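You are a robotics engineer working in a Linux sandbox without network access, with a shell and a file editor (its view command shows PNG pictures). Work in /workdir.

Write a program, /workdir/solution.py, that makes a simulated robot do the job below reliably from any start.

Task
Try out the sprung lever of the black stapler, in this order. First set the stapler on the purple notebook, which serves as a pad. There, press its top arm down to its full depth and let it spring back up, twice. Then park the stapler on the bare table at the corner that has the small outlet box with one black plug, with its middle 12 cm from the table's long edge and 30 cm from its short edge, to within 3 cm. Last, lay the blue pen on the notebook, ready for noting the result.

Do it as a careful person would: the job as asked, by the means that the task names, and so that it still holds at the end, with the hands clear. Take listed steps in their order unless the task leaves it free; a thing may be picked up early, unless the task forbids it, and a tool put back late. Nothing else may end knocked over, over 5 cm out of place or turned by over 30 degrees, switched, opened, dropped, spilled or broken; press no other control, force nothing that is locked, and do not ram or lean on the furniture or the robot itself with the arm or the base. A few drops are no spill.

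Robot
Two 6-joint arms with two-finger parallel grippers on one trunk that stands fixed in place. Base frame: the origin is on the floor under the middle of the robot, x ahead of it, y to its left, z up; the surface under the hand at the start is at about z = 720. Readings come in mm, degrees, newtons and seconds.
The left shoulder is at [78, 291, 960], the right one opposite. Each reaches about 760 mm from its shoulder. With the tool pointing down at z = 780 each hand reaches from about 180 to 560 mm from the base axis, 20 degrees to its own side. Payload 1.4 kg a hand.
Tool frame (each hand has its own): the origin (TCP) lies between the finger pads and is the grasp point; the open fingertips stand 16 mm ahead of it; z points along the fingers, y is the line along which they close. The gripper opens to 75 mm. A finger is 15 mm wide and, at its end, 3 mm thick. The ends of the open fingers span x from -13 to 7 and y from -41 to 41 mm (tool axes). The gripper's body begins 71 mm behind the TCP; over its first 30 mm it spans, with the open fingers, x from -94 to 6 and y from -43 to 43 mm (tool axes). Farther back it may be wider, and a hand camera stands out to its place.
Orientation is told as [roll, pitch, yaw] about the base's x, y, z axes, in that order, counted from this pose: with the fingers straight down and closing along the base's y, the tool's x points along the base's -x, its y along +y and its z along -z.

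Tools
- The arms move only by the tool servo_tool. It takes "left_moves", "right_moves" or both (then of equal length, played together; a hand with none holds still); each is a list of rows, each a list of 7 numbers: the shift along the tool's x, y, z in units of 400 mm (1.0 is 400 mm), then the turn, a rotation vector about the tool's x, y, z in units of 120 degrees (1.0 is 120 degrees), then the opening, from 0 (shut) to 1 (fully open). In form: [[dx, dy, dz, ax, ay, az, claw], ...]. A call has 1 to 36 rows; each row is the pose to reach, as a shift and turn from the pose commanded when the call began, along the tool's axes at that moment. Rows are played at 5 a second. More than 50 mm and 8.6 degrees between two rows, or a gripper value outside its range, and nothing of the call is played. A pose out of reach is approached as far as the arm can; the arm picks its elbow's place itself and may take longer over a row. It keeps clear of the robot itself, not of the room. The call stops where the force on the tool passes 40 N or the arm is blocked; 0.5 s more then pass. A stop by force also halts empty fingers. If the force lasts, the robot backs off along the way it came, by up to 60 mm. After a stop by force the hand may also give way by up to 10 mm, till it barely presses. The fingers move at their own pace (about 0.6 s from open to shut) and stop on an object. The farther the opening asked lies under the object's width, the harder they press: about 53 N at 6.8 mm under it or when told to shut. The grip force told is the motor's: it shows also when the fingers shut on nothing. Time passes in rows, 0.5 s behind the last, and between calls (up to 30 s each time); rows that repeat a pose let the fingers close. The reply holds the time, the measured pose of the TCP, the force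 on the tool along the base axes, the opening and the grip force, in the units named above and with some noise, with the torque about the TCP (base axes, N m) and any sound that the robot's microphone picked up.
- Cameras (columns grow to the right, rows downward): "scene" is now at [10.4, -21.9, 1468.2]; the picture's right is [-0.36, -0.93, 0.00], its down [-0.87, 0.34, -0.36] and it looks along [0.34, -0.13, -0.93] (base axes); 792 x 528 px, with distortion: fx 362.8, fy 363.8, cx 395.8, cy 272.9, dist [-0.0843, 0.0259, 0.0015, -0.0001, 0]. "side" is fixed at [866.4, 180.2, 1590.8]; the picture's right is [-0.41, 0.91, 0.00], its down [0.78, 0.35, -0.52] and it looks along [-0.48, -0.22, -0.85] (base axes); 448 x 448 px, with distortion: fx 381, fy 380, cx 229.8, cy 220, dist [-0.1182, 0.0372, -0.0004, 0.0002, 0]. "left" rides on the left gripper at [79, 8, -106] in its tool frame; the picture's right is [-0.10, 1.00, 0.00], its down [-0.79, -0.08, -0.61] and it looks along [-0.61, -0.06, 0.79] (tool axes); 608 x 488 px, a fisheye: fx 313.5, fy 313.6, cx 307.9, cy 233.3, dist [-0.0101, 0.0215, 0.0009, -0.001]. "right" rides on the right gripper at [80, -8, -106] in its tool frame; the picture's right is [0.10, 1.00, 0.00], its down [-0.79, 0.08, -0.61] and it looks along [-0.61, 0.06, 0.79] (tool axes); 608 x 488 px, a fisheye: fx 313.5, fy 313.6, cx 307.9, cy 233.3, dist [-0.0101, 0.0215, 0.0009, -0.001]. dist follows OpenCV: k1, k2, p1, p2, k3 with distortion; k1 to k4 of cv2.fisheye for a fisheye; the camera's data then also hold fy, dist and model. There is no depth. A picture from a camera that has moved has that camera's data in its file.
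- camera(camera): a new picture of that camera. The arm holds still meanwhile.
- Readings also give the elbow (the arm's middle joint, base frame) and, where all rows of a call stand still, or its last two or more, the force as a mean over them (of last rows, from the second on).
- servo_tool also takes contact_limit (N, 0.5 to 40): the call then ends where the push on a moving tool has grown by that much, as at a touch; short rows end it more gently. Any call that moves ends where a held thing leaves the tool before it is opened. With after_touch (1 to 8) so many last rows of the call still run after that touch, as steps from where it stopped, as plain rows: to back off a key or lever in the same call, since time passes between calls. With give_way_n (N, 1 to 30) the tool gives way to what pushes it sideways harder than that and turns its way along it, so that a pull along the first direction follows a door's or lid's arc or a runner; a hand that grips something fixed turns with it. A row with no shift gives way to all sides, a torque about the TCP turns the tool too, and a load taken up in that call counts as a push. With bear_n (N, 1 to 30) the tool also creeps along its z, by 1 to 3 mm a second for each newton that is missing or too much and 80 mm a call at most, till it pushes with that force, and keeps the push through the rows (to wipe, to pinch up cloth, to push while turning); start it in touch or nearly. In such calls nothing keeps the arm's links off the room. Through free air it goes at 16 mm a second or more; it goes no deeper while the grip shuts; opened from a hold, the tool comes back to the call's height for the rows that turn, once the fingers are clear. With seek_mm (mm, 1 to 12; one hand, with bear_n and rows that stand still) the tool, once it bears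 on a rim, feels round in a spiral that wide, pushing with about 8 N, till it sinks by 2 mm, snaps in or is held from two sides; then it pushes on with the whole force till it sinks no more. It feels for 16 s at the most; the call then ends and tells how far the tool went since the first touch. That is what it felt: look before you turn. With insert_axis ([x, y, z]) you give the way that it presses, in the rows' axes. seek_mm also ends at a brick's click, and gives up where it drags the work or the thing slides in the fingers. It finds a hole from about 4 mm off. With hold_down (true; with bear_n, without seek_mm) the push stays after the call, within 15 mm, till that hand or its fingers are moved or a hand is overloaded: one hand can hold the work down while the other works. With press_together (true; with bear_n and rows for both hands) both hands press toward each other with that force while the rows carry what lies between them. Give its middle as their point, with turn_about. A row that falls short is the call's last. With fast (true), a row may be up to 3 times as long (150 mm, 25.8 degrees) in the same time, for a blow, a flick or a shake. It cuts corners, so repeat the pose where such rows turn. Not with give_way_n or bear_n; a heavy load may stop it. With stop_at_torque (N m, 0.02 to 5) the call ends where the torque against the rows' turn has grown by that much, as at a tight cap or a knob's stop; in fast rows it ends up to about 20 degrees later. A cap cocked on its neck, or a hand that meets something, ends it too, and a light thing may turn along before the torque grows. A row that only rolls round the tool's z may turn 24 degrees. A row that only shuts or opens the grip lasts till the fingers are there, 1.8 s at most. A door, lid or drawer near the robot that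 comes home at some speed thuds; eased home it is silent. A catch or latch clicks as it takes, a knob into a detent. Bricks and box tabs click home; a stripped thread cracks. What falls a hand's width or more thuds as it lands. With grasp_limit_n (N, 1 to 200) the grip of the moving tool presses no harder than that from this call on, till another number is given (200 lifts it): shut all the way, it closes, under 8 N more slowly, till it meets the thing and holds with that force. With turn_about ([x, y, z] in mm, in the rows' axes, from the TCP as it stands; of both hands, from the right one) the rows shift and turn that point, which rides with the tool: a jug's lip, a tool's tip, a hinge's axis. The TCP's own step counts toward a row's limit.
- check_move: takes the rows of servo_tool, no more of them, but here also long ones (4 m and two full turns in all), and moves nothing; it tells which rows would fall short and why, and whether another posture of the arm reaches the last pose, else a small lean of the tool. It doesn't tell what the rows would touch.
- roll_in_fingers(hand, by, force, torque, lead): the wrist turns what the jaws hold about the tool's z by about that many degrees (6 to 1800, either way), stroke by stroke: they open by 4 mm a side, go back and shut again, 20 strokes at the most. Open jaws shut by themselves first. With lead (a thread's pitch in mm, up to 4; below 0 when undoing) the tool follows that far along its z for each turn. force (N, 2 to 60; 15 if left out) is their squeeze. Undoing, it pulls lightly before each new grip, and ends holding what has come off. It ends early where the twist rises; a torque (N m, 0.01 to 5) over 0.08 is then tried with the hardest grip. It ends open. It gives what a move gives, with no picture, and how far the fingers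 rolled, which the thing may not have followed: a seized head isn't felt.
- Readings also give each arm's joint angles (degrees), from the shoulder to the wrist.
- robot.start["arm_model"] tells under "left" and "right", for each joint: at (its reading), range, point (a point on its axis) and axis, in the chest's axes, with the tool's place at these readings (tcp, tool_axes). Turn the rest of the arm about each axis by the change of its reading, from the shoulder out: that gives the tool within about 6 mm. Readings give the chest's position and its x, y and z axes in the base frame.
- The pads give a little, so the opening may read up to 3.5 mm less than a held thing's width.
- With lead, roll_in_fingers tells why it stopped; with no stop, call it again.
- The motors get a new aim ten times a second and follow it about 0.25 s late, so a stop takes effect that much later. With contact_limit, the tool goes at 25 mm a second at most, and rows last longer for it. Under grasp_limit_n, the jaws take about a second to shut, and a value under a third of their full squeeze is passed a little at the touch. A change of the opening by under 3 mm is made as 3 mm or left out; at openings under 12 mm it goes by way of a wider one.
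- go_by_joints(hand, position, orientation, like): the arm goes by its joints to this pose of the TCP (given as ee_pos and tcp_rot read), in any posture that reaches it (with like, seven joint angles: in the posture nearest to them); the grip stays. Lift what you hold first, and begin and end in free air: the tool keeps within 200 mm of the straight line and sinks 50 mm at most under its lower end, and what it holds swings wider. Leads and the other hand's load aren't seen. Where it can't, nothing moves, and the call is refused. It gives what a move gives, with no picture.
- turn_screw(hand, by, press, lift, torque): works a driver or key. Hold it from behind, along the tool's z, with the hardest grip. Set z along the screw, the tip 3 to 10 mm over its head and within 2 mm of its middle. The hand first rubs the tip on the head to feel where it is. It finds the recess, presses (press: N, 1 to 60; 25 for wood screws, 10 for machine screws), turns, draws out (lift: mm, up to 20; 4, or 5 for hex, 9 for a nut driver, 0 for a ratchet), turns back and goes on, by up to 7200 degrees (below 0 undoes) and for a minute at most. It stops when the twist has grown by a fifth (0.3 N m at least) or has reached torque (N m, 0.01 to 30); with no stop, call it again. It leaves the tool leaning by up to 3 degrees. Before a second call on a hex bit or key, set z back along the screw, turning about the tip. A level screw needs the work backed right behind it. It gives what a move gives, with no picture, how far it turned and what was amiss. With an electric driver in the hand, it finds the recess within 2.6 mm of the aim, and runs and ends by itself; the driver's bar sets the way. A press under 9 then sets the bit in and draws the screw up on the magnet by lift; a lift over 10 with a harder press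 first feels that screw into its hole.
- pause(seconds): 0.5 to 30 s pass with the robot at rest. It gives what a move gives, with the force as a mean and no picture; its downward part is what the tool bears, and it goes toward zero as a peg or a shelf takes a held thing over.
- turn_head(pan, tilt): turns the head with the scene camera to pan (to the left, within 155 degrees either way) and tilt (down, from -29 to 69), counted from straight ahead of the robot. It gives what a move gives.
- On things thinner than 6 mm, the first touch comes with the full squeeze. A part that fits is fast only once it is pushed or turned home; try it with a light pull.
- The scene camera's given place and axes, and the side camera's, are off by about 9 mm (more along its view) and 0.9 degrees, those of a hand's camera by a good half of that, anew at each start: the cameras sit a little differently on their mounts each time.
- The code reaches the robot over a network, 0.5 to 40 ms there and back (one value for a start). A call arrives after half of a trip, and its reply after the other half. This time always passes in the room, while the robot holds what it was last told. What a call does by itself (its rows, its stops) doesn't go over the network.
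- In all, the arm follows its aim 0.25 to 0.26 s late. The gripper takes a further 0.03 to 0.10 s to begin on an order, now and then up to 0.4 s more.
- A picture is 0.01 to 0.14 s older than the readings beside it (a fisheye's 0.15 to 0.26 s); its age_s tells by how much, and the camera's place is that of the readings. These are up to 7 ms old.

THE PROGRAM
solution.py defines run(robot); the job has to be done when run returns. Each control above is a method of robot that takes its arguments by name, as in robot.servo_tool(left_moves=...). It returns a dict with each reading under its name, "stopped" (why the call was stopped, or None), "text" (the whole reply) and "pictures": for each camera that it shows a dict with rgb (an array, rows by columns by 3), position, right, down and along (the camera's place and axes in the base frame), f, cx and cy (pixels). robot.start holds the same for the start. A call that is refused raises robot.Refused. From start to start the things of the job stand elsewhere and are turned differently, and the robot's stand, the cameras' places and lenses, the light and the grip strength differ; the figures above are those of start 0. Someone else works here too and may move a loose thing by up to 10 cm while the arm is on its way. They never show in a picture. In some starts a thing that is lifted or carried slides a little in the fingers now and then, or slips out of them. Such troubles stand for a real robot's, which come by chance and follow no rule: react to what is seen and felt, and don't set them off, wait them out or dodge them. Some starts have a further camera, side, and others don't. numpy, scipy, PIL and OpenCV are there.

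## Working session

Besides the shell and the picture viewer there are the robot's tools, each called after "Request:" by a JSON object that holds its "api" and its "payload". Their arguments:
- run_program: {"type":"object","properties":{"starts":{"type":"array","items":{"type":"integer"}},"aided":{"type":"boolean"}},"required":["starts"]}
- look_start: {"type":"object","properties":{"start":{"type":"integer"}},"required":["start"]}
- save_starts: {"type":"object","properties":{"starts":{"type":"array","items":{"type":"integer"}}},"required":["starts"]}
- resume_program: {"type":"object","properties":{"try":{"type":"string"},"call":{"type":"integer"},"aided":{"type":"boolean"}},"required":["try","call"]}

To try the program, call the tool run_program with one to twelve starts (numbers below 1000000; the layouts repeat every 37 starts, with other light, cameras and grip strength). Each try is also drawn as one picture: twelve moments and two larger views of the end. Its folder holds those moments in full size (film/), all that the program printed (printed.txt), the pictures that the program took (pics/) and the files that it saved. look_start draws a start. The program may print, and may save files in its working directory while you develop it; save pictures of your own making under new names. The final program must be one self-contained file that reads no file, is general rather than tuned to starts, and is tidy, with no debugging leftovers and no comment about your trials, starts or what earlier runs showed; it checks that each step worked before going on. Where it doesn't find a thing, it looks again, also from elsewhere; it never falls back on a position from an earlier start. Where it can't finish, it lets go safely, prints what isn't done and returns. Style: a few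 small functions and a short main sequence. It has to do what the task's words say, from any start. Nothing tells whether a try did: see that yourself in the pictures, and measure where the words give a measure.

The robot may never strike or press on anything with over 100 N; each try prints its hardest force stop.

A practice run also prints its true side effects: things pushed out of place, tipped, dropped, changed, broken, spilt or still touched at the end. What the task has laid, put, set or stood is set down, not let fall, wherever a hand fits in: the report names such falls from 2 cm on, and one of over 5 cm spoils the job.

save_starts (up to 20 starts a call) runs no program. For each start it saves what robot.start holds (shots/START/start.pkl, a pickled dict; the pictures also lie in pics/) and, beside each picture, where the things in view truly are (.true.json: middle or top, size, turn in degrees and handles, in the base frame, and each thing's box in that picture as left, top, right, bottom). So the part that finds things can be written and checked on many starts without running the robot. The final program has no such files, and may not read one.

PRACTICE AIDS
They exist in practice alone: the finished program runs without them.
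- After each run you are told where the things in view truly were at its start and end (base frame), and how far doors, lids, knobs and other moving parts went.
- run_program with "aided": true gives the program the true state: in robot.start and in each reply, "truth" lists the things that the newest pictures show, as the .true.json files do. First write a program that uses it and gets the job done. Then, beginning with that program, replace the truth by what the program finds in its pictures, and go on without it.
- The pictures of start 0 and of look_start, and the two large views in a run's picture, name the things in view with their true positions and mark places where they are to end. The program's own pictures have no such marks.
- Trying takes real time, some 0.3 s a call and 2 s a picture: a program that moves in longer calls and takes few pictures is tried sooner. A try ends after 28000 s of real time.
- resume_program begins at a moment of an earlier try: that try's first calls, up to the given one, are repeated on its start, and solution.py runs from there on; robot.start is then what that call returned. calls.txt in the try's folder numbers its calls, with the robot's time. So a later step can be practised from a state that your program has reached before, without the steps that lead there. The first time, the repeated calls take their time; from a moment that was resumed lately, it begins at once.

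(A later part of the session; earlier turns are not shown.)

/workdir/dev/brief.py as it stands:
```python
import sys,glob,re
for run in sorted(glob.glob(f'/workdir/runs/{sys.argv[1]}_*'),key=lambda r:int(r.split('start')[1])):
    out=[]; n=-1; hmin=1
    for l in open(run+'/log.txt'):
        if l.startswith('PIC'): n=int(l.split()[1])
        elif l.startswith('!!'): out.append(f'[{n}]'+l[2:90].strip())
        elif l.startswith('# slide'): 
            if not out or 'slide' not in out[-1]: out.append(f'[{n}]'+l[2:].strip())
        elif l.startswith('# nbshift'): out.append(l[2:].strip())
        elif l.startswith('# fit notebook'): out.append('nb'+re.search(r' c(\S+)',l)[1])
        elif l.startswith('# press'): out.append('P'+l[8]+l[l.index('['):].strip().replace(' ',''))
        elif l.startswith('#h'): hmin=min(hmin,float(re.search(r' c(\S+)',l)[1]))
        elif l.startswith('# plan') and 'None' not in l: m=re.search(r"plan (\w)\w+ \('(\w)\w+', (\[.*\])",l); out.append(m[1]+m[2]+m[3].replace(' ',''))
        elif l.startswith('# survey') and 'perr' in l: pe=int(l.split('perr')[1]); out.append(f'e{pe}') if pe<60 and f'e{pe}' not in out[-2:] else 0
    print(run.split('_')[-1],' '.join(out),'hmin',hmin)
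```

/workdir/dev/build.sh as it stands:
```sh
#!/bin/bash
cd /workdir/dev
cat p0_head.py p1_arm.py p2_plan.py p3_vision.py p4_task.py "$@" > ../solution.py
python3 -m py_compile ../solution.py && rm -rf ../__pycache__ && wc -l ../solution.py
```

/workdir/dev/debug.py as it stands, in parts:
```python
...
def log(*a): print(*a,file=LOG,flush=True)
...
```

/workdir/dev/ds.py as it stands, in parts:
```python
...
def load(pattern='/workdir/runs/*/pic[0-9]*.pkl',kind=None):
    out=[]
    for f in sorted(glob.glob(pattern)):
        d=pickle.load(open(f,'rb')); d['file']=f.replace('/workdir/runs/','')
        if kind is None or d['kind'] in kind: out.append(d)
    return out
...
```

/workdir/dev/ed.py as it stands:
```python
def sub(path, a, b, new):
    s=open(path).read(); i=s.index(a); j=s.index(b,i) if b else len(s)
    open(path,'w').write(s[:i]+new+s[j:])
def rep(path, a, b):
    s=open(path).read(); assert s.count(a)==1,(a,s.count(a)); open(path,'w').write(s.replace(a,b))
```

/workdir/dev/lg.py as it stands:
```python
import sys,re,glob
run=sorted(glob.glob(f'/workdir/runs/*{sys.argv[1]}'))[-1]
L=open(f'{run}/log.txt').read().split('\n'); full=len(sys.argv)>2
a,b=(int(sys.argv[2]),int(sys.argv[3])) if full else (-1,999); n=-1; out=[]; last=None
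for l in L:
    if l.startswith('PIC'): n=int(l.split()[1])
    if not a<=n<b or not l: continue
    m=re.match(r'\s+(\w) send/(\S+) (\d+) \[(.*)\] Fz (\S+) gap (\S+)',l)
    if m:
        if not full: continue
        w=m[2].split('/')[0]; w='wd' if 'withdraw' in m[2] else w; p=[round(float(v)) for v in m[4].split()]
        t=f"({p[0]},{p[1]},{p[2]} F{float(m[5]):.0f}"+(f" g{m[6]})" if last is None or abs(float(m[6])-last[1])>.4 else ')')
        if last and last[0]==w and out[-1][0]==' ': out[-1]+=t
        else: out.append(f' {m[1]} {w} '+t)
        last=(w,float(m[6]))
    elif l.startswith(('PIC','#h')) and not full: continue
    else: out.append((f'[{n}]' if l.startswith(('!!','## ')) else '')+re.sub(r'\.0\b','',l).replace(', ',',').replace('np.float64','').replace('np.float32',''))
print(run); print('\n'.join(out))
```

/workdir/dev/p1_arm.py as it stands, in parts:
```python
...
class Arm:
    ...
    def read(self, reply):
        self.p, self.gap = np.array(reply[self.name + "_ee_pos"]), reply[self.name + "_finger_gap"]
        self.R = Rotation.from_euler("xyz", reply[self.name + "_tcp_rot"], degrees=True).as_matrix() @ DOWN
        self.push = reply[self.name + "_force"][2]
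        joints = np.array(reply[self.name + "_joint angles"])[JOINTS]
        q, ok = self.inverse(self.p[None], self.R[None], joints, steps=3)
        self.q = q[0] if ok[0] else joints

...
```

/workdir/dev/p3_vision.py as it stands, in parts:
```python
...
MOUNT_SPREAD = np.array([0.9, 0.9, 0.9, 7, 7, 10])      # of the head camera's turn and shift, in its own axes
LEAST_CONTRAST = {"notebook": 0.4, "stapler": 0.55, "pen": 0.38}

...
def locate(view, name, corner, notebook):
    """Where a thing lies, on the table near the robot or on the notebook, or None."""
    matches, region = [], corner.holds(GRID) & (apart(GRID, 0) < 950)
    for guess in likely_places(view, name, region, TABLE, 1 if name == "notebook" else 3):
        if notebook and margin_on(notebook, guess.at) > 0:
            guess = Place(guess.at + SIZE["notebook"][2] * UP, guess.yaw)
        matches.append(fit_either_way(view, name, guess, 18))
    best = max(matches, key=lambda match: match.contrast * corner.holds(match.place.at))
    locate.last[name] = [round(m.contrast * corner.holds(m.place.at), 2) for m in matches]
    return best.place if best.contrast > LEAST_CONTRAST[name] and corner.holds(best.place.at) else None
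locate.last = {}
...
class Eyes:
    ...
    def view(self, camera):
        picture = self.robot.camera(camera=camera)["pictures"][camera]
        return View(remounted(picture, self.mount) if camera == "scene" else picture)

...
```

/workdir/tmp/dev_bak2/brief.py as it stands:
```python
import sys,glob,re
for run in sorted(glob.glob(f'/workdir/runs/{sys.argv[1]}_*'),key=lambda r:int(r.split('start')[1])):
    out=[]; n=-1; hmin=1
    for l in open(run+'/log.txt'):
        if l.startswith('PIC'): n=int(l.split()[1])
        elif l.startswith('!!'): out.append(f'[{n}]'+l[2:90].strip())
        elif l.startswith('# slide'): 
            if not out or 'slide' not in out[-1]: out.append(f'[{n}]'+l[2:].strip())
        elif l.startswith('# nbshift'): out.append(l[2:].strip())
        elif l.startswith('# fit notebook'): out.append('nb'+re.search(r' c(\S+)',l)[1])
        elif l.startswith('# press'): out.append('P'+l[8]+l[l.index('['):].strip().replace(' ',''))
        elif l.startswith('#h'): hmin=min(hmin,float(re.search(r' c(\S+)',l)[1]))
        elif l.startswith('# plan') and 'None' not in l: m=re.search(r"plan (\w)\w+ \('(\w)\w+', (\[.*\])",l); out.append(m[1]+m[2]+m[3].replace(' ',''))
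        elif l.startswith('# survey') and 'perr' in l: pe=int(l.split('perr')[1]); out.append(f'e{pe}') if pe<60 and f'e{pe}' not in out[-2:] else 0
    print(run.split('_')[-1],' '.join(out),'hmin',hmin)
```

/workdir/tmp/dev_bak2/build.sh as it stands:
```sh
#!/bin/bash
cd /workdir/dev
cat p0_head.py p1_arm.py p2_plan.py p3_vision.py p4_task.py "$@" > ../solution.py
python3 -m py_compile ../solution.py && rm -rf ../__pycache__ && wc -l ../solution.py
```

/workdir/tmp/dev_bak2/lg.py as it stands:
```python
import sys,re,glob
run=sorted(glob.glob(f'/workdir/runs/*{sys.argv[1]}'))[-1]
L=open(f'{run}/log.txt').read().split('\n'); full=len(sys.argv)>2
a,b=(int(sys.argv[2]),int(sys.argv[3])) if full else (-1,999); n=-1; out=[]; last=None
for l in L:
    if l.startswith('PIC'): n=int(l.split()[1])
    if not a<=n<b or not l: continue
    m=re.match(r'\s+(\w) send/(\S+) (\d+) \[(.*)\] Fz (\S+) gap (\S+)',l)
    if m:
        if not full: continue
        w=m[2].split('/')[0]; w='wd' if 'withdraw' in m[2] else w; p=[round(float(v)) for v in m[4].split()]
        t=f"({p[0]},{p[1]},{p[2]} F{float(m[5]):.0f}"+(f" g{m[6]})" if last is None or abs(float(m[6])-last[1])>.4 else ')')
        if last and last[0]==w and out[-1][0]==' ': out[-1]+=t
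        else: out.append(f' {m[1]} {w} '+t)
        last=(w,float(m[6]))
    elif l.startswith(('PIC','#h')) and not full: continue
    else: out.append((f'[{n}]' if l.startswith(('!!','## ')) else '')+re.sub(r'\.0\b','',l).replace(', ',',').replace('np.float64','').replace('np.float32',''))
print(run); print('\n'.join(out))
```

Request:
{"api": "run_program", "payload": {"starts": [60,97,62,85]}}

```text
start 60: the program ran to its end; ended at 344 s after 252 calls; force stops 0; side effects: none; picture: runs/024_start60/film.png
truly, at the start (base frame, mm): stapler middle [556.0, -29.0, 736.0], turned -135.0 degrees; notebook middle [293.0, -195.0, 726.0], turned 33.0 degrees; stapler arm middle [555.0, -30.0, 761.0], turned to -0.0 degrees (shut 0.0, open 9.0); table front edge top [131.0, -357.0, 720.0], turned -135.0 degrees; pen middle [703.0, 201.0, 725.0], turned -100.0 degrees; test probe middle [456.0, -257.0, 726.0], turned -135.0 degrees; printed wheel middle [545.0, -194.0, 760.0], turned to 0.0 degrees (shut 0.0, open 360.0); motor test rig middle [595.0, -143.0, 751.0], turned -135.0 degrees; speed knob middle [630.0, -90.0, 752.0], turned to 0.0 degrees (shut 0.0, open 270.0); USB cable middle [554.0, -312.0, 735.0]; long link middle [337.0, -436.0, 728.0], turned -127.0 degrees; USB plug middle [637.0, -209.0, 752.0], turned -141.0 degrees; red meter lead middle [406.0, -428.0, 726.0]; black meter lead middle [657.0, -176.0, 732.0]; meter dial middle [597.0, -379.0, 755.0], turned to 0.0 degrees (shut 0.0, open 270.0); wire connector middle [707.0, -325.0, 881.0], turned -147.0 degrees
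truly, at the end (base frame, mm): stapler middle [510.0, 36.0, 736.0], turned 119.0 degrees; notebook middle [293.0, -195.0, 726.0], turned 33.0 degrees; stapler arm middle [510.0, 38.0, 761.0], turned to -0.0 degrees (shut 0.0, open 9.0); table front edge top [131.0, -357.0, 720.0], turned -135.0 degrees; pen middle [302.0, -175.0, 737.0], turned 107.0 degrees; short link middle [210.0, -551.0, 728.0], turned -155.0 degrees; insulated screwdriver middle [185.0, -514.0, 726.0], turned 135.0 degrees; long link middle [337.0, -436.0, 728.0], turned -127.0 degrees; red meter lead middle [406.0, -428.0, 726.0]; space bar middle [464.0, -562.0, 739.0], slid to -0.0 (shut 0.0, open 2.0); enter key middle [373.0, -678.0, 739.0], slid to -0.0 (shut 0.0, open 2.0); laptop middle [458.0, -601.0, 729.0], turned -142.0 degrees; circuit board middle [92.0, -643.0, 726.0], turned -130.0 degrees; laptop lid middle [550.0, -721.0, 847.0], turned to 112.1 degrees (shut 0.0, open 130.0); cross screwdriver middle [141.0, -750.0, 735.0], turned -131.0 degrees; solder dispenser middle [219.0, -806.0, 729.0], turned 145.0 degrees
truly, parts that move: stapler arm turns from 0 (shut) to 9 (open) degrees: -0 at the start, -0 to 9 on the way, -0 at the end; printed wheel turns from 0 (shut) to 360 (open) degrees: 0 at the start, 0 to 0 on the way, 0 at the end; speed knob turns from 0 (shut) to 270 (open) degrees: 0 at the start, 0 to 0 on the way, 0 at the end; meter dial turns from 0 (shut) to 270 (open) degrees: 0 at the start, 0 to 0 on the way, 0 at the end; space bar slides from 0 (shut) to 2 (open) mm: -0 at the start, -0 to -0 on the way, -0 at the end; enter key slides from 0 (shut) to 2 (open) mm: -0 at the start, -0 to -0 on the way, -0 at the end; laptop lid turns from 0 (shut) to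 130 (open) degrees: 112.1 at the start, 112.1 to 112.1 on the way, 112.1 at the end; direction switch turns from -25 (shut) to 25 (open) degrees: -0 at the start, -0 to -0 on the way, -0 at the end
Trouble with the step 'set the stapler on the notebook': the stapler has moved
Done.

start 97: the program ran to its end; ended at 347 s after 260 calls; force stops 0; side effects: none; picture: runs/024_start97/film.png
truly, at the start (base frame, mm): stapler middle [556.0, -29.0, 736.0], turned -135.0 degrees; notebook middle [293.0, -195.0, 726.0], turned 33.0 degrees; stapler arm middle [555.0, -30.0, 761.0], turned to -0.0 degrees (shut 0.0, open 9.0); table front edge top [131.0, -357.0, 720.0], turned -135.0 degrees; pen middle [703.0, 201.0, 725.0], turned -100.0 degrees; test probe middle [456.0, -257.0, 726.0], turned -135.0 degrees; printed wheel middle [545.0, -194.0, 760.0], turned to 0.0 degrees (shut 0.0, open 360.0); motor test rig middle [595.0, -143.0, 751.0], turned -135.0 degrees; USB cable middle [554.0, -312.0, 735.0]; long link middle [337.0, -436.0, 728.0], turned -127.0 degrees; speed knob middle [630.0, -90.0, 752.0], turned to 0.0 degrees (shut 0.0, open 270.0); red meter lead middle [406.0, -428.0, 726.0]; USB plug middle [637.0, -209.0, 752.0], turned -141.0 degrees; black meter lead middle [657.0, -176.0, 732.0]; meter dial middle [597.0, -379.0, 755.0], turned to 0.0 degrees (shut 0.0, open 270.0)
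truly, at the end (base frame, mm): stapler middle [513.0, 35.0, 736.0], turned -83.0 degrees; notebook middle [293.0, -195.0, 726.0], turned 33.0 degrees; stapler arm middle [514.0, 34.0, 761.0], turned to -0.0 degrees (shut 0.0, open 9.0); table front edge top [131.0, -357.0, 720.0], turned -135.0 degrees; pen middle [301.0, -179.0, 737.0], turned 107.0 degrees; short link middle [210.0, -551.0, 728.0], turned -155.0 degrees; insulated screwdriver middle [185.0, -514.0, 726.0], turned 135.0 degrees; long link middle [337.0, -436.0, 728.0], turned -127.0 degrees; red meter lead middle [406.0, -428.0, 726.0]; space bar middle [464.0, -562.0, 739.0], slid to -0.0 (shut 0.0, open 2.0); enter key middle [373.0, -678.0, 739.0], slid to -0.0 (shut 0.0, open 2.0); laptop middle [458.0, -601.0, 729.0], turned -142.0 degrees; circuit board middle [92.0, -643.0, 726.0], turned -130.0 degrees; laptop lid middle [550.0, -721.0, 847.0], turned to 112.1 degrees (shut 0.0, open 130.0); cross screwdriver middle [141.0, -750.0, 735.0], turned -131.0 degrees; solder dispenser middle [219.0, -806.0, 729.0], turned 145.0 degrees
truly, parts that move: stapler arm turns from 0 (shut) to 9 (open) degrees: -0 at the start, -0 to 9 on the way, -0 at the end; printed wheel turns from 0 (shut) to 360 (open) degrees: 0 at the start, 0 to 0 on the way, 0 at the end; speed knob turns from 0 (shut) to 270 (open) degrees: 0 at the start, 0 to 0 on the way, 0 at the end; meter dial turns from 0 (shut) to 270 (open) degrees: 0 at the start, 0 to 0 on the way, 0 at the end; enter key slides from 0 (shut) to 2 (open) mm: -0 at the start, -0 to -0 on the way, -0 at the end; space bar slides from 0 (shut) to 2 (open) mm: -0 at the start, -0 to -0 on the way, -0 at the end; laptop lid turns from 0 (shut) to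 130 (open) degrees: 112.1 at the start, 112.1 to 112.1 on the way, 112.1 at the end; test button slides from 0 (shut) to 2 (open) mm: -0 at the start, -0 to -0 on the way, -0 at the end
Done.

start 62: the program ran to its end; ended at 322 s after 247 calls; force stops 0; side effects: none; picture: runs/024_start62/film.png
truly, at the start (base frame, mm): stapler middle [493.0, 77.0, 736.0], turned -135.0 degrees; notebook middle [349.0, -199.0, 726.0], turned 98.0 degrees; stapler arm middle [492.0, 76.0, 761.0], turned to -0.0 degrees (shut 0.0, open 9.0); table front edge top [202.0, -357.0, 720.0], turned -135.0 degrees; pen middle [694.0, 195.0, 725.0], turned -142.0 degrees; test probe middle [526.0, -257.0, 726.0], turned -135.0 degrees; printed wheel middle [615.0, -194.0, 760.0], turned to 0.0 degrees (shut 0.0, open 360.0); long link middle [408.0, -436.0, 728.0], turned -127.0 degrees; red meter lead middle [477.0, -428.0, 726.0]
truly, at the end (base frame, mm): stapler middle [588.0, 35.0, 736.0], turned -140.0 degrees; notebook middle [349.0, -198.0, 726.0], turned 98.0 degrees; stapler arm middle [587.0, 35.0, 761.0], turned to -0.0 degrees (shut 0.0, open 9.0); table front edge top [202.0, -357.0, 720.0], turned -135.0 degrees; pen middle [346.0, -191.0, 739.0], turned 144.0 degrees; short link middle [281.0, -551.0, 728.0], turned -155.0 degrees; insulated screwdriver middle [256.0, -513.0, 726.0], turned 135.0 degrees; circuit board middle [163.0, -643.0, 726.0], turned -130.0 degrees; long link middle [408.0, -436.0, 728.0], turned -127.0 degrees; enter key middle [444.0, -678.0, 739.0], slid to -0.0 (shut 0.0, open 2.0); cross screwdriver middle [212.0, -749.0, 735.0], turned -131.0 degrees; red meter lead middle [477.0, -428.0, 726.0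]; space bar middle [535.0, -562.0, 739.0], slid to -0.0 (shut 0.0, open 2.0); laptop middle [529.0, -601.0, 729.0], turned -142.0 degrees; solder dispenser middle [290.0, -806.0, 729.0], turned 145.0 degrees; laptop lid middle [621.0, -720.0, 847.0], turned to 112.1 degrees (shut 0.0, open 130.0)
truly, parts that move: stapler arm turns from 0 (shut) to 9 (open) degrees: -0 at the start, -0 to 9 on the way, -0 at the end; printed wheel turns from 0 (shut) to 360 (open) degrees: 0 at the start, 0 to 0 on the way, 0 at the end; enter key slides from 0 (shut) to 2 (open) mm: -0 at the start, -0 to -0 on the way, -0 at the end; space bar slides from 0 (shut) to 2 (open) mm: -0 at the start, -0 to -0 on the way, -0 at the end; laptop lid turns from 0 (shut) to 130 (open) degrees: 112.1 at the start, 112.1 to 112.1 on the way, 112.1 at the end; speed knob turns from 0 (shut) to 270 (open) degrees: 0 at the start, 0 to 0 on the way, 0 at the end; test button slides from 0 (shut) to 2 (open) mm: -0 at the start, -0 to -0 on the way, -0 at the end; direction switch turns from -25 (shut) to 25 (open) degrees: -0 at the start, -0 to -0 on the way, -0 at the end
Done.

start 85: the program ran to its end; ended at 327 s after 250 calls; force stops 0; side effects: none; picture: runs/024_start85/film.png
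truly, at the start (base frame, mm): stapler middle [508.0, -55.0, 736.0], turned -135.0 degrees; notebook middle [317.0, -250.0, 726.0], turned 83.0 degrees; stapler arm middle [507.0, -56.0, 761.0], turned to -0.0 degrees (shut 0.0, open 9.0); table front edge top [166.0, -392.0, 720.0], turned -135.0 degrees; pen middle [745.0, 151.0, 725.0], turned 177.0 degrees; test probe middle [491.0, -293.0, 726.0], turned -135.0 degrees; printed wheel middle [580.0, -229.0, 760.0], turned to 0.0 degrees (shut 0.0, open 360.0); motor test rig middle [631.0, -178.0, 751.0], turned -135.0 degrees; USB cable middle [590.0, -347.0, 735.0]; speed knob middle [665.0, -125.0, 752.0], turned to 0.0 degrees (shut 0.0, open 270.0); long link middle [373.0, -472.0, 728.0], turned -127.0 degrees; USB plug middle [672.0, -244.0, 752.0], turned -141.0 degrees; red meter lead middle [442.0, -463.0, 726.0]; black meter lead middle [693.0, -212.0, 732.0]; meter dial middle [633.0, -414.0, 755.0], turned to 0.0 degrees (shut 0.0, open 270.0); wire connector middle [743.0, -361.0, 881.0], turned -147.0 degrees
truly, at the end (base frame, mm): stapler middle [556.0, -8.0, 736.0], turned -148.0 degrees; notebook middle [317.0, -250.0, 726.0], turned 83.0 degrees; stapler arm middle [555.0, -8.0, 761.0], turned to -0.0 degrees (shut 0.0, open 9.0); table front edge top [166.0, -392.0, 720.0], turned -135.0 degrees; pen middle [321.0, -234.0, 738.0], turned 108.0 degrees; insulated screwdriver middle [220.0, -549.0, 726.0], turned 135.0 degrees; short link middle [246.0, -587.0, 728.0], turned -155.0 degrees; long link middle [373.0, -472.0, 728.0], turned -127.0 degrees; red meter lead middle [442.0, -463.0, 726.0]; enter key middle [409.0, -713.0, 739.0], slid to -0.0 (shut 0.0, open 2.0); space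 bar middle [500.0, -598.0, 739.0], slid to -0.0 (shut 0.0, open 2.0); circuit board middle [127.0, -679.0, 726.0], turned -130.0 degrees; laptop middle [493.0, -636.0, 729.0], turned -142.0 degrees; cross screwdriver middle [177.0, -785.0, 735.0], turned -131.0 degrees; test probe middle [491.0, -293.0, 726.0], turned -135.0 degrees; laptop lid middle [585.0, -756.0, 847.0], turned to 112.1 degrees (shut 0.0, open 130.0)
truly, parts that move: stapler arm turns from 0 (shut) to 9 (open) degrees: -0 at the start, -0 to 9 on the way, -0 at the end; printed wheel turns from 0 (shut) to 360 (open) degrees: 0 at the start, 0 to 0 on the way, 0 at the end; speed knob turns from 0 (shut) to 270 (open) degrees: 0 at the start, 0 to 0 on the way, 0 at the end; meter dial turns from 0 (shut) to 270 (open) degrees: 0 at the start, 0 to 0 on the way, 0 at the end; enter key slides from 0 (shut) to 2 (open) mm: -0 at the start, -0 to -0 on the way, -0 at the end; space bar slides from 0 (shut) to 2 (open) mm: -0 at the start, -0 to -0 on the way, -0 at the end; laptop lid turns from 0 (shut) to 130 (open) degrees: 112.1 at the start, 112.1 to 112.1 on the way, 112.1 at the end; test button slides from 0 (shut) to 2 (open) mm: -0 at the start, -0 to -0 on the way, -0 at the end
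Trouble with the step 'lay the pen on the notebook': the hand does not see the pen where it was
Done.
```

```bash
cd /workdir/dev; python3 brief.py 024; for s in 60 97 62 85; do python3 lg.py 024_start$s 0 999 | awk '/STEP lay the pen/{f=1} f' | grep -A12 -E 'plan pen' | grep -E 'plan|sink|fingers|move' | cut -c1-330; python3 lg.py 024_start$s 0 999 | grep -B2 -A1 -E 'fingers .* g[789]\.' | tail -5 | cut -c1-300; echo; done
```

```text
start60 sr[0,31,0,-5,0] [6]next_look the stapler has moved e34 sl[180,36,0,8,0] nb0.48 Pr[0,18,0,0,0] sl[180,31,0,-5,0] e3 pl[126,45,-7,0,5] nb0.53 e3 hmin 0.52
start62 sr[0,31,0,-5,0] nb0.45 Pr[0,18,0,0,0] sr[0,41,0,8,0] e5 pl[156,41,-7,18,5] nb0.71 e5 hmin 0.55
start85 sr[180,18,0,-5,0] nb0.45 Pr[0,3,0,18,0] sr[20,25,8,8,0] e13 pl[180,49,0,52,6] [45]first_look the hand does not see the pen where it was e13 pl[168,45,0,52,5] nb0.80 e13 hmin 0.5
start97 sr[0,31,0,-5,0] [13]slide [-0.4 -1.5 -5.1] nb0.42 [21]slide [ 0.6 -1.1 -6.8] Pr[0,18,0,0,0] sl[180,31,0,8,0] e1 pl[126,49,-7,0,6] nb0.45 e1 hmin 0.51
# plan pen ('left',[126,45,-7,0,5],'(295,-192,733 y108)',86)
 l move (653,184,808 F1)
 l move (714,204,763 F2)
 l move (704,204,758 F-2)(707,204,766 F-2)
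 l move (708,203,764 F-1)
 l fingers (712,203,744 F2 g19.9)
 l sink (713,203,744 F2)(713,203,742 F3)(714,203,742 F2)
 l fingers (717,203,743 F2 g8.4)
 l move (709,204,758 F-3)(716,203,775 F-2)

# plan pen ('left',[126,49,-7,0,6],'(296,-193,733 y108)',86)
 l move (654,182,808 F2)
 l move (705,203,764 F2)
 l move (697,201,760 F-3)(698,204,763 F-1)
 l move (702,200,767 F1)(697,203,757 F1)(700,200,764 F2)
 l fingers (704,205,741 F3 g19.7)
 l sink (704,205,740 F4)(708,203,741 F0)
 l fingers (709,203,742 F4 g8.7)
 l move (701,204,784 F-3)(710,200,804 F-2)

# plan pen ('left',[156,41,-7,18,5],'(347,-196,733 y144)',86)
 l move (630,175,809 F2)
 l move (696,186,760 F1)(689,187,750 F-3)
 l move (686,180,771 F-1 g55.9)(682,180,762 F1)
 l sink (682,180,762 F2)(682,180,760 F2)(681,180,755 F1)(681,180,752 F2)(682,181,750 F2)(682,181,749 F2)(682,181,745 F3)(684,181,746 F1)(685,181,744 F3)(686,181,743 F1)(685,182,740 F1)(685,182,740 F4)(685,182,740 F3)(685,182,740 F4)
 l fingers (685,187,738 F4 g20.0)
 l sink (685,187,738 F6)(685,187,738 F6)(688,186,738 F6)
 l fingers (690,185,738 F5 g8.4)
 l move (682,186,746 F-2)(690,184,771 F-1)

# plan pen ('left',[180,49,0,52,6],'(316,-245,733 y108)',86)
 l move (648,160,810 F1)(641,155,804 F-3)
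# plan pen ('left',[168,45,0,52,5],'(316,-245,733 y108)',86)
 l move (645,168,803 F-0)
 l move (711,146,763 F1)(711,147,760 F-1)
 l move (695,152,761 F-2 g47.1)
 l sink (692,152,755 F-2)(692,152,755 F1)(693,151,756 F2)(695,151,756 F1)(694,151,752 F1)(695,150,752 F2)(696,150,749 F0)(695,150,747 F2)(698,149,746 F2)(699,149,746 F2)(698,150,743 F1)(697,150,741 F3)(698,149,740 F4)
 l fingers (699,149,741 F3 g20.0)
 l sink (699,150,740 F3)(699,150,740 F5)(700,150,740 F5)
 l fingers (700,148,740 F4 g8.1)
 l move (692,150,751 F-2)(704,148,778 F-2)(700,149,772 F-2)
```

View /workdir/runs/024_start60/film.png

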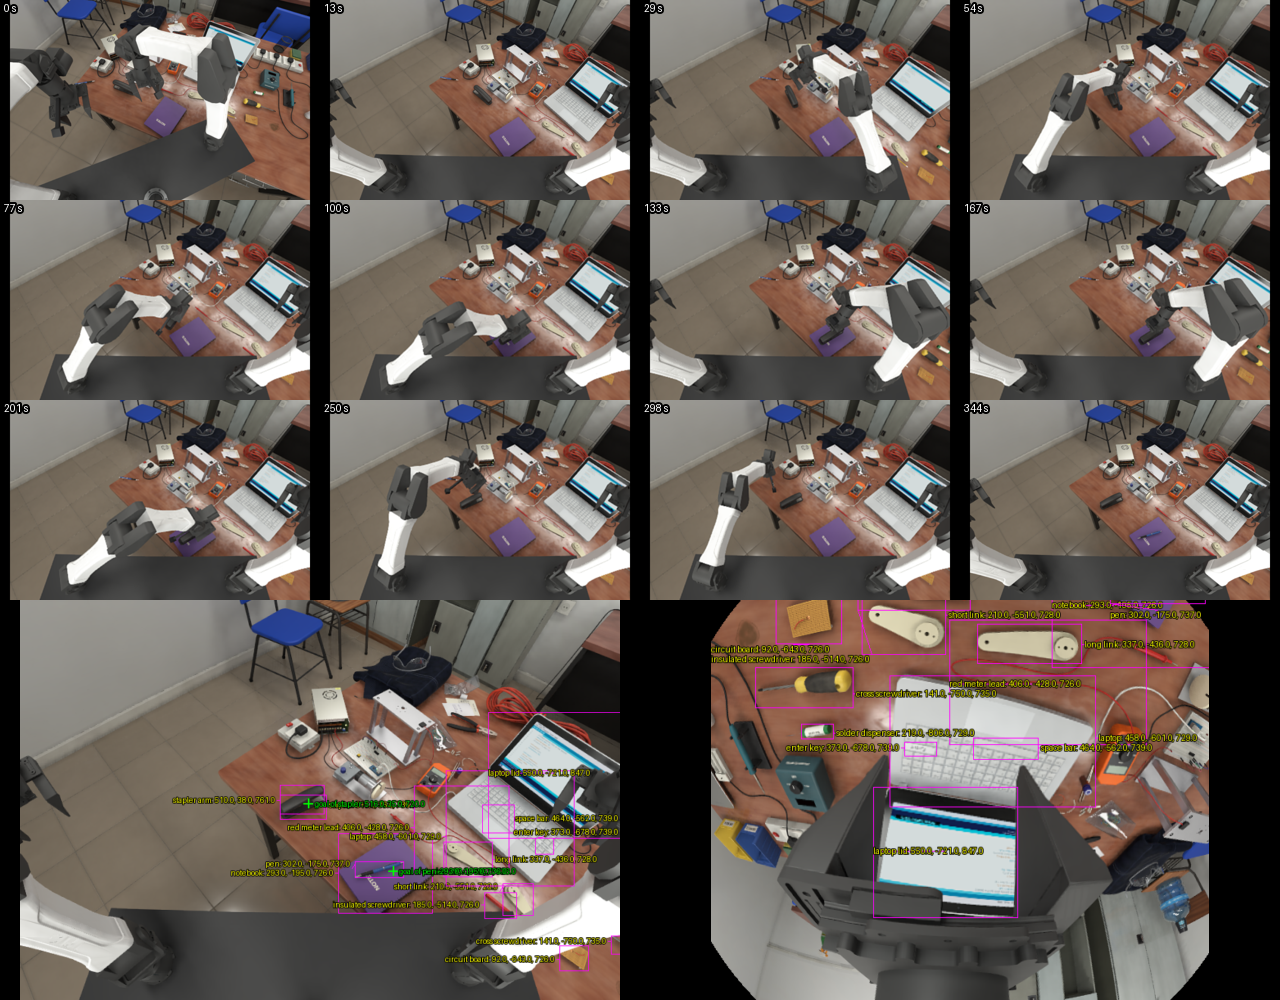

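```bash
cd /workdir/dev; python3 lg.py 024_start85 43 50 | grep -E '^#|!!|PIC' | cut -c1-220; python3 - <<'E'
import pickle,numpy as np
from PIL import Image
a=[pickle.load(open(f'/workdir/runs/024_start85/v{n:03d}.pkl','rb'))['cam']['rgb'] for n in (45,47)]
Image.fromarray(np.hstack(a)).save('/workdir/tmp/a.png')
E
```

```text
PIC 43 right check g
#h fit stapler (554,-3,739 y36)->(554,1,739 y37) s18231 c0.59 [5.8 4.7 1.9]
PIC 44 scene all_views survey
# survey notebook(316,-245,720 y173)[0.92] stapler(560,-6,720 y-151)[0.75,0.36] pen(755,151,720 y177)[0.4,0.24] park [549.6   1.9] bias [0. 0.] [0. 0.] [198. 405.] o1 perr 13
# plan pen ('left',[180,49,0,52,6],'(316,-245,733 y108)',86)
PIC 45 left first_look g
# fit pen (755,151,720 y177)->(744,171,720 y-180) s377 c0.28 [-1.9  3.  31.7]
# fit pen (755,151,720 y-3)->(748,155,720 y-20) s423 c0.22 [-9.   2.2 43.8]
# fit pen (789,141,720 y0)->(660,196,720 y36) s596 c0.35 [-0.7  4.3 68.8]
# fit pen (789,141,720 y-180)->(694,169,720 y148) s547 c0.29 [-4.7 -1.7 49.3]
[45]!! first_look the hand does not see the pen where it was
PIC 46 scene all_views survey
# survey notebook(316,-245,720 y173)[0.92] stapler(560,-6,720 y-151)[0.75,0.36] pen(754,151,720 y177)[0.41,0.23] park [549.6   1.9] bias [0. 0.] [0. 0.] [198. 405.] o1 perr 13
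# plan pen ('left',[168,45,0,52,5],'(316,-245,733 y108)',86)
PIC 47 left first_look g
# fit pen (754,151,720 y177)->(766,142,720 y176) s562 c0.82 [-0.2  0.9 -8.8]
# fit pen (754,151,720 y-3)->(798,143,720 y-5) s309 c0.70 [-0.2 -0.6  0.4]
PIC 48 left next_look g
# fit pen (766,142,716 y176)->(754,146,716 y176) s1237 c0.68 [0.2 1.7 3.3]
PIC 49 left next_look g
# fit pen (754,146,720 y176)->(741,149,720 y176) s822 c0.45 [ 1.   5.1 -2.3]
```

View /workdir/tmp/a.png

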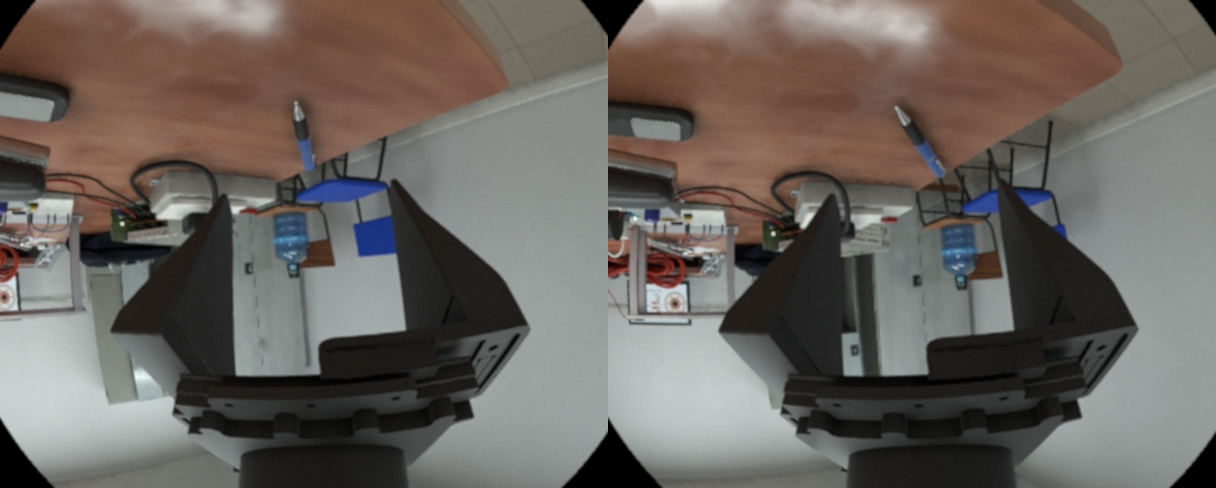

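```bash
cd /workdir/runs; python3 - <<'E'
import glob,re,numpy as np
res={}
H=[]
for r in sorted(glob.glob('01[5-9]_*')+glob.glob('02[1-9]_*')):
    try: L=open(r+'/log.txt').read().split('\n')
    except: continue
    prev=''
    for l in L:
        if l.startswith('# survey'):
            for n in ('notebook','stapler','pen'):
                m=re.search(n+r'\([^)]*\)\[([^\]]*)\]',l)
                if m:
                    v=[float(x) for x in m[1].split(',')]
                    res.setdefault(n,{}).setdefault(r,[]).append(v+[0]*(2-len(v)))
        if l.startswith('PIC'): prev=l
        m=re.match(r'# fit (\w+) .* c(\S+) \[(.*)\]',l)
        if m and float(m[2])>0.45 and len(m[3].split())==3 and ('look' in prev): H.append((abs(float(m[3].split()[2])),r,m[1],prev.split()[1:4],m[2]))
for n,d in res.items():
    lo=sorted((min(x[0] for x in v),r[-7:]) for r,v in d.items())[:7]; hi=sorted((max(x[1] for x in v),r[-7:]) for r,v in d.items())[-5:]
    print(n,lo,'\n   2nd',hi)
print(sorted(H)[-14:])
E
```

```text
Traceback (most recent call last):
  File "<stdin>", line 13, in <module>
ValueError: could not convert string to float: 'np.float64(0.86)'
```

```bash
cd /workdir/runs; cat > ../dev/t_margins.py <<'E'
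import glob,re,numpy as np
res={}
H=[]
for r in sorted(glob.glob('/workdir/runs/01[5-9]_*')+glob.glob('/workdir/runs/0[2-9][0-9]_*')):
    try: L=open(r+'/log.txt').read().replace('np.float64(','(').replace('np.float32(','(').split('\n')
    except: continue
    prev=''; r=r.split('/')[-1].replace('start','')
    for l in L:
        if l.startswith('# survey'):
            for n in ('notebook','stapler','pen'):
                m=re.search(n+r'\([^)]*\)\[([^\]]*)\]',l)
                if m:
                    v=[float(x.strip('() ')) for x in m[1].split(',')]
                    res.setdefault(n,{}).setdefault(r,[]).append(v+[0]*(2-len(v)))
        if l.startswith('PIC'): prev=l
        m=re.match(r'# fit (\w+) .* c(\S+) \[(.*)\]',l)
        if m and float(m[2])>0.45 and len(m[3].split())==3 and ('look' in prev): H.append((abs(float(m[3].split()[2])),r,m[1],*prev.split()[1:4:2],m[2]))
for n,d in res.items():
    lo=sorted((min(x[0] for x in v),r) for r,v in d.items())[:7]; hi=sorted((max(x[1] for x in v),r) for r,v in d.items())[-5:]
    print(n,lo,'\n   2nd',hi)
print(sorted(H)[-12:])
E
python3 ../dev/t_margins.py
```

```text
notebook [(0.59, '022_26'), (0.61, '019_19'), (0.63, '018_5'), (0.65, '017_5'), (0.66, '019_5'), (0.67, '018_8'), (0.7, '017_2')] 
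   2nd [(0, '022_60'), (0, '024_60'), (0, '024_62'), (0, '024_85'), (0, '024_97')]
stapler [(0.53, '017_7'), (0.54, '017_5'), (0.61, '018_13'), (0.63, '017_4'), (0.63, '018_41'), (0.64, '021_21'), (0.66, '022_25')] 
   2nd [(0.36, '024_85'), (0.37, '018_41'), (0.39, '018_12'), (0.5, '017_6'), (0.74, '017_7')]
pen [(0.1, '016_23'), (0.4, '021_21'), (0.4, '024_85'), (0.41, '018_41'), (0.41, '022_25'), (0.43, '019_19'), (0.44, '018_12')] 
   2nd [(0.27, '017_7'), (0.27, '019_17'), (0.27, '021_21'), (0.29, '017_5'), (0.32, '016_9')]
[(14.7, '022_25', 'stapler', '24', 'first_look', '0.86'), (14.7, '022_60', 'pen', '66', 'first_look', '0.57'), (15.1, '021_17', 'pen', '41', 'first_look', '0.84'), (15.1, '022_54', 'stapler', '21', 'first_look', '0.86'), (15.3, '022_54', 'stapler', '26', 'first_look', '0.86'), (15.6, '016_23', 'stapler', '3', 'next_look', '0.71'), (16.3, '019_17', 'stapler', '28', 'next_look', '0.81'), (16.4, '021_21', 'pen', '45', 'first_look', '0.57'), (16.5, '021_22', 'pen', '42', 'first_look', '0.56'), (17.3, '016_23', 'stapler', '2', 'next_look', '0.79'), (20.2, '018_41', 'stapler', '2', 'first_look', '0.60'), (24.1, '022_54', 'pen', '41', 'first_look', '0.86')]
```

```bash
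cd /workdir/dev; python3 - <<'E'
from ed import *
p='p3_vision.py'
rep(p,'LEAST_CONTRAST = {"notebook": 0.4, "stapler": 0.55, "pen": 0.38}','LEAST_CONTRAST = {"notebook": 0.4, "stapler": 0.55, "pen": 0.33}    # from afar; a hand sees more clearly')
rep(p,'''    return best.place if best.contrast > LEAST_CONTRAST[name] and''','''    least = LEAST_CONTRAST[name] + 0.1 * (view.tcp is not None)
    return best.place if best.contrast > least and''')
E
./build.sh debug.py
```

```text
1144 ../solution.py
```

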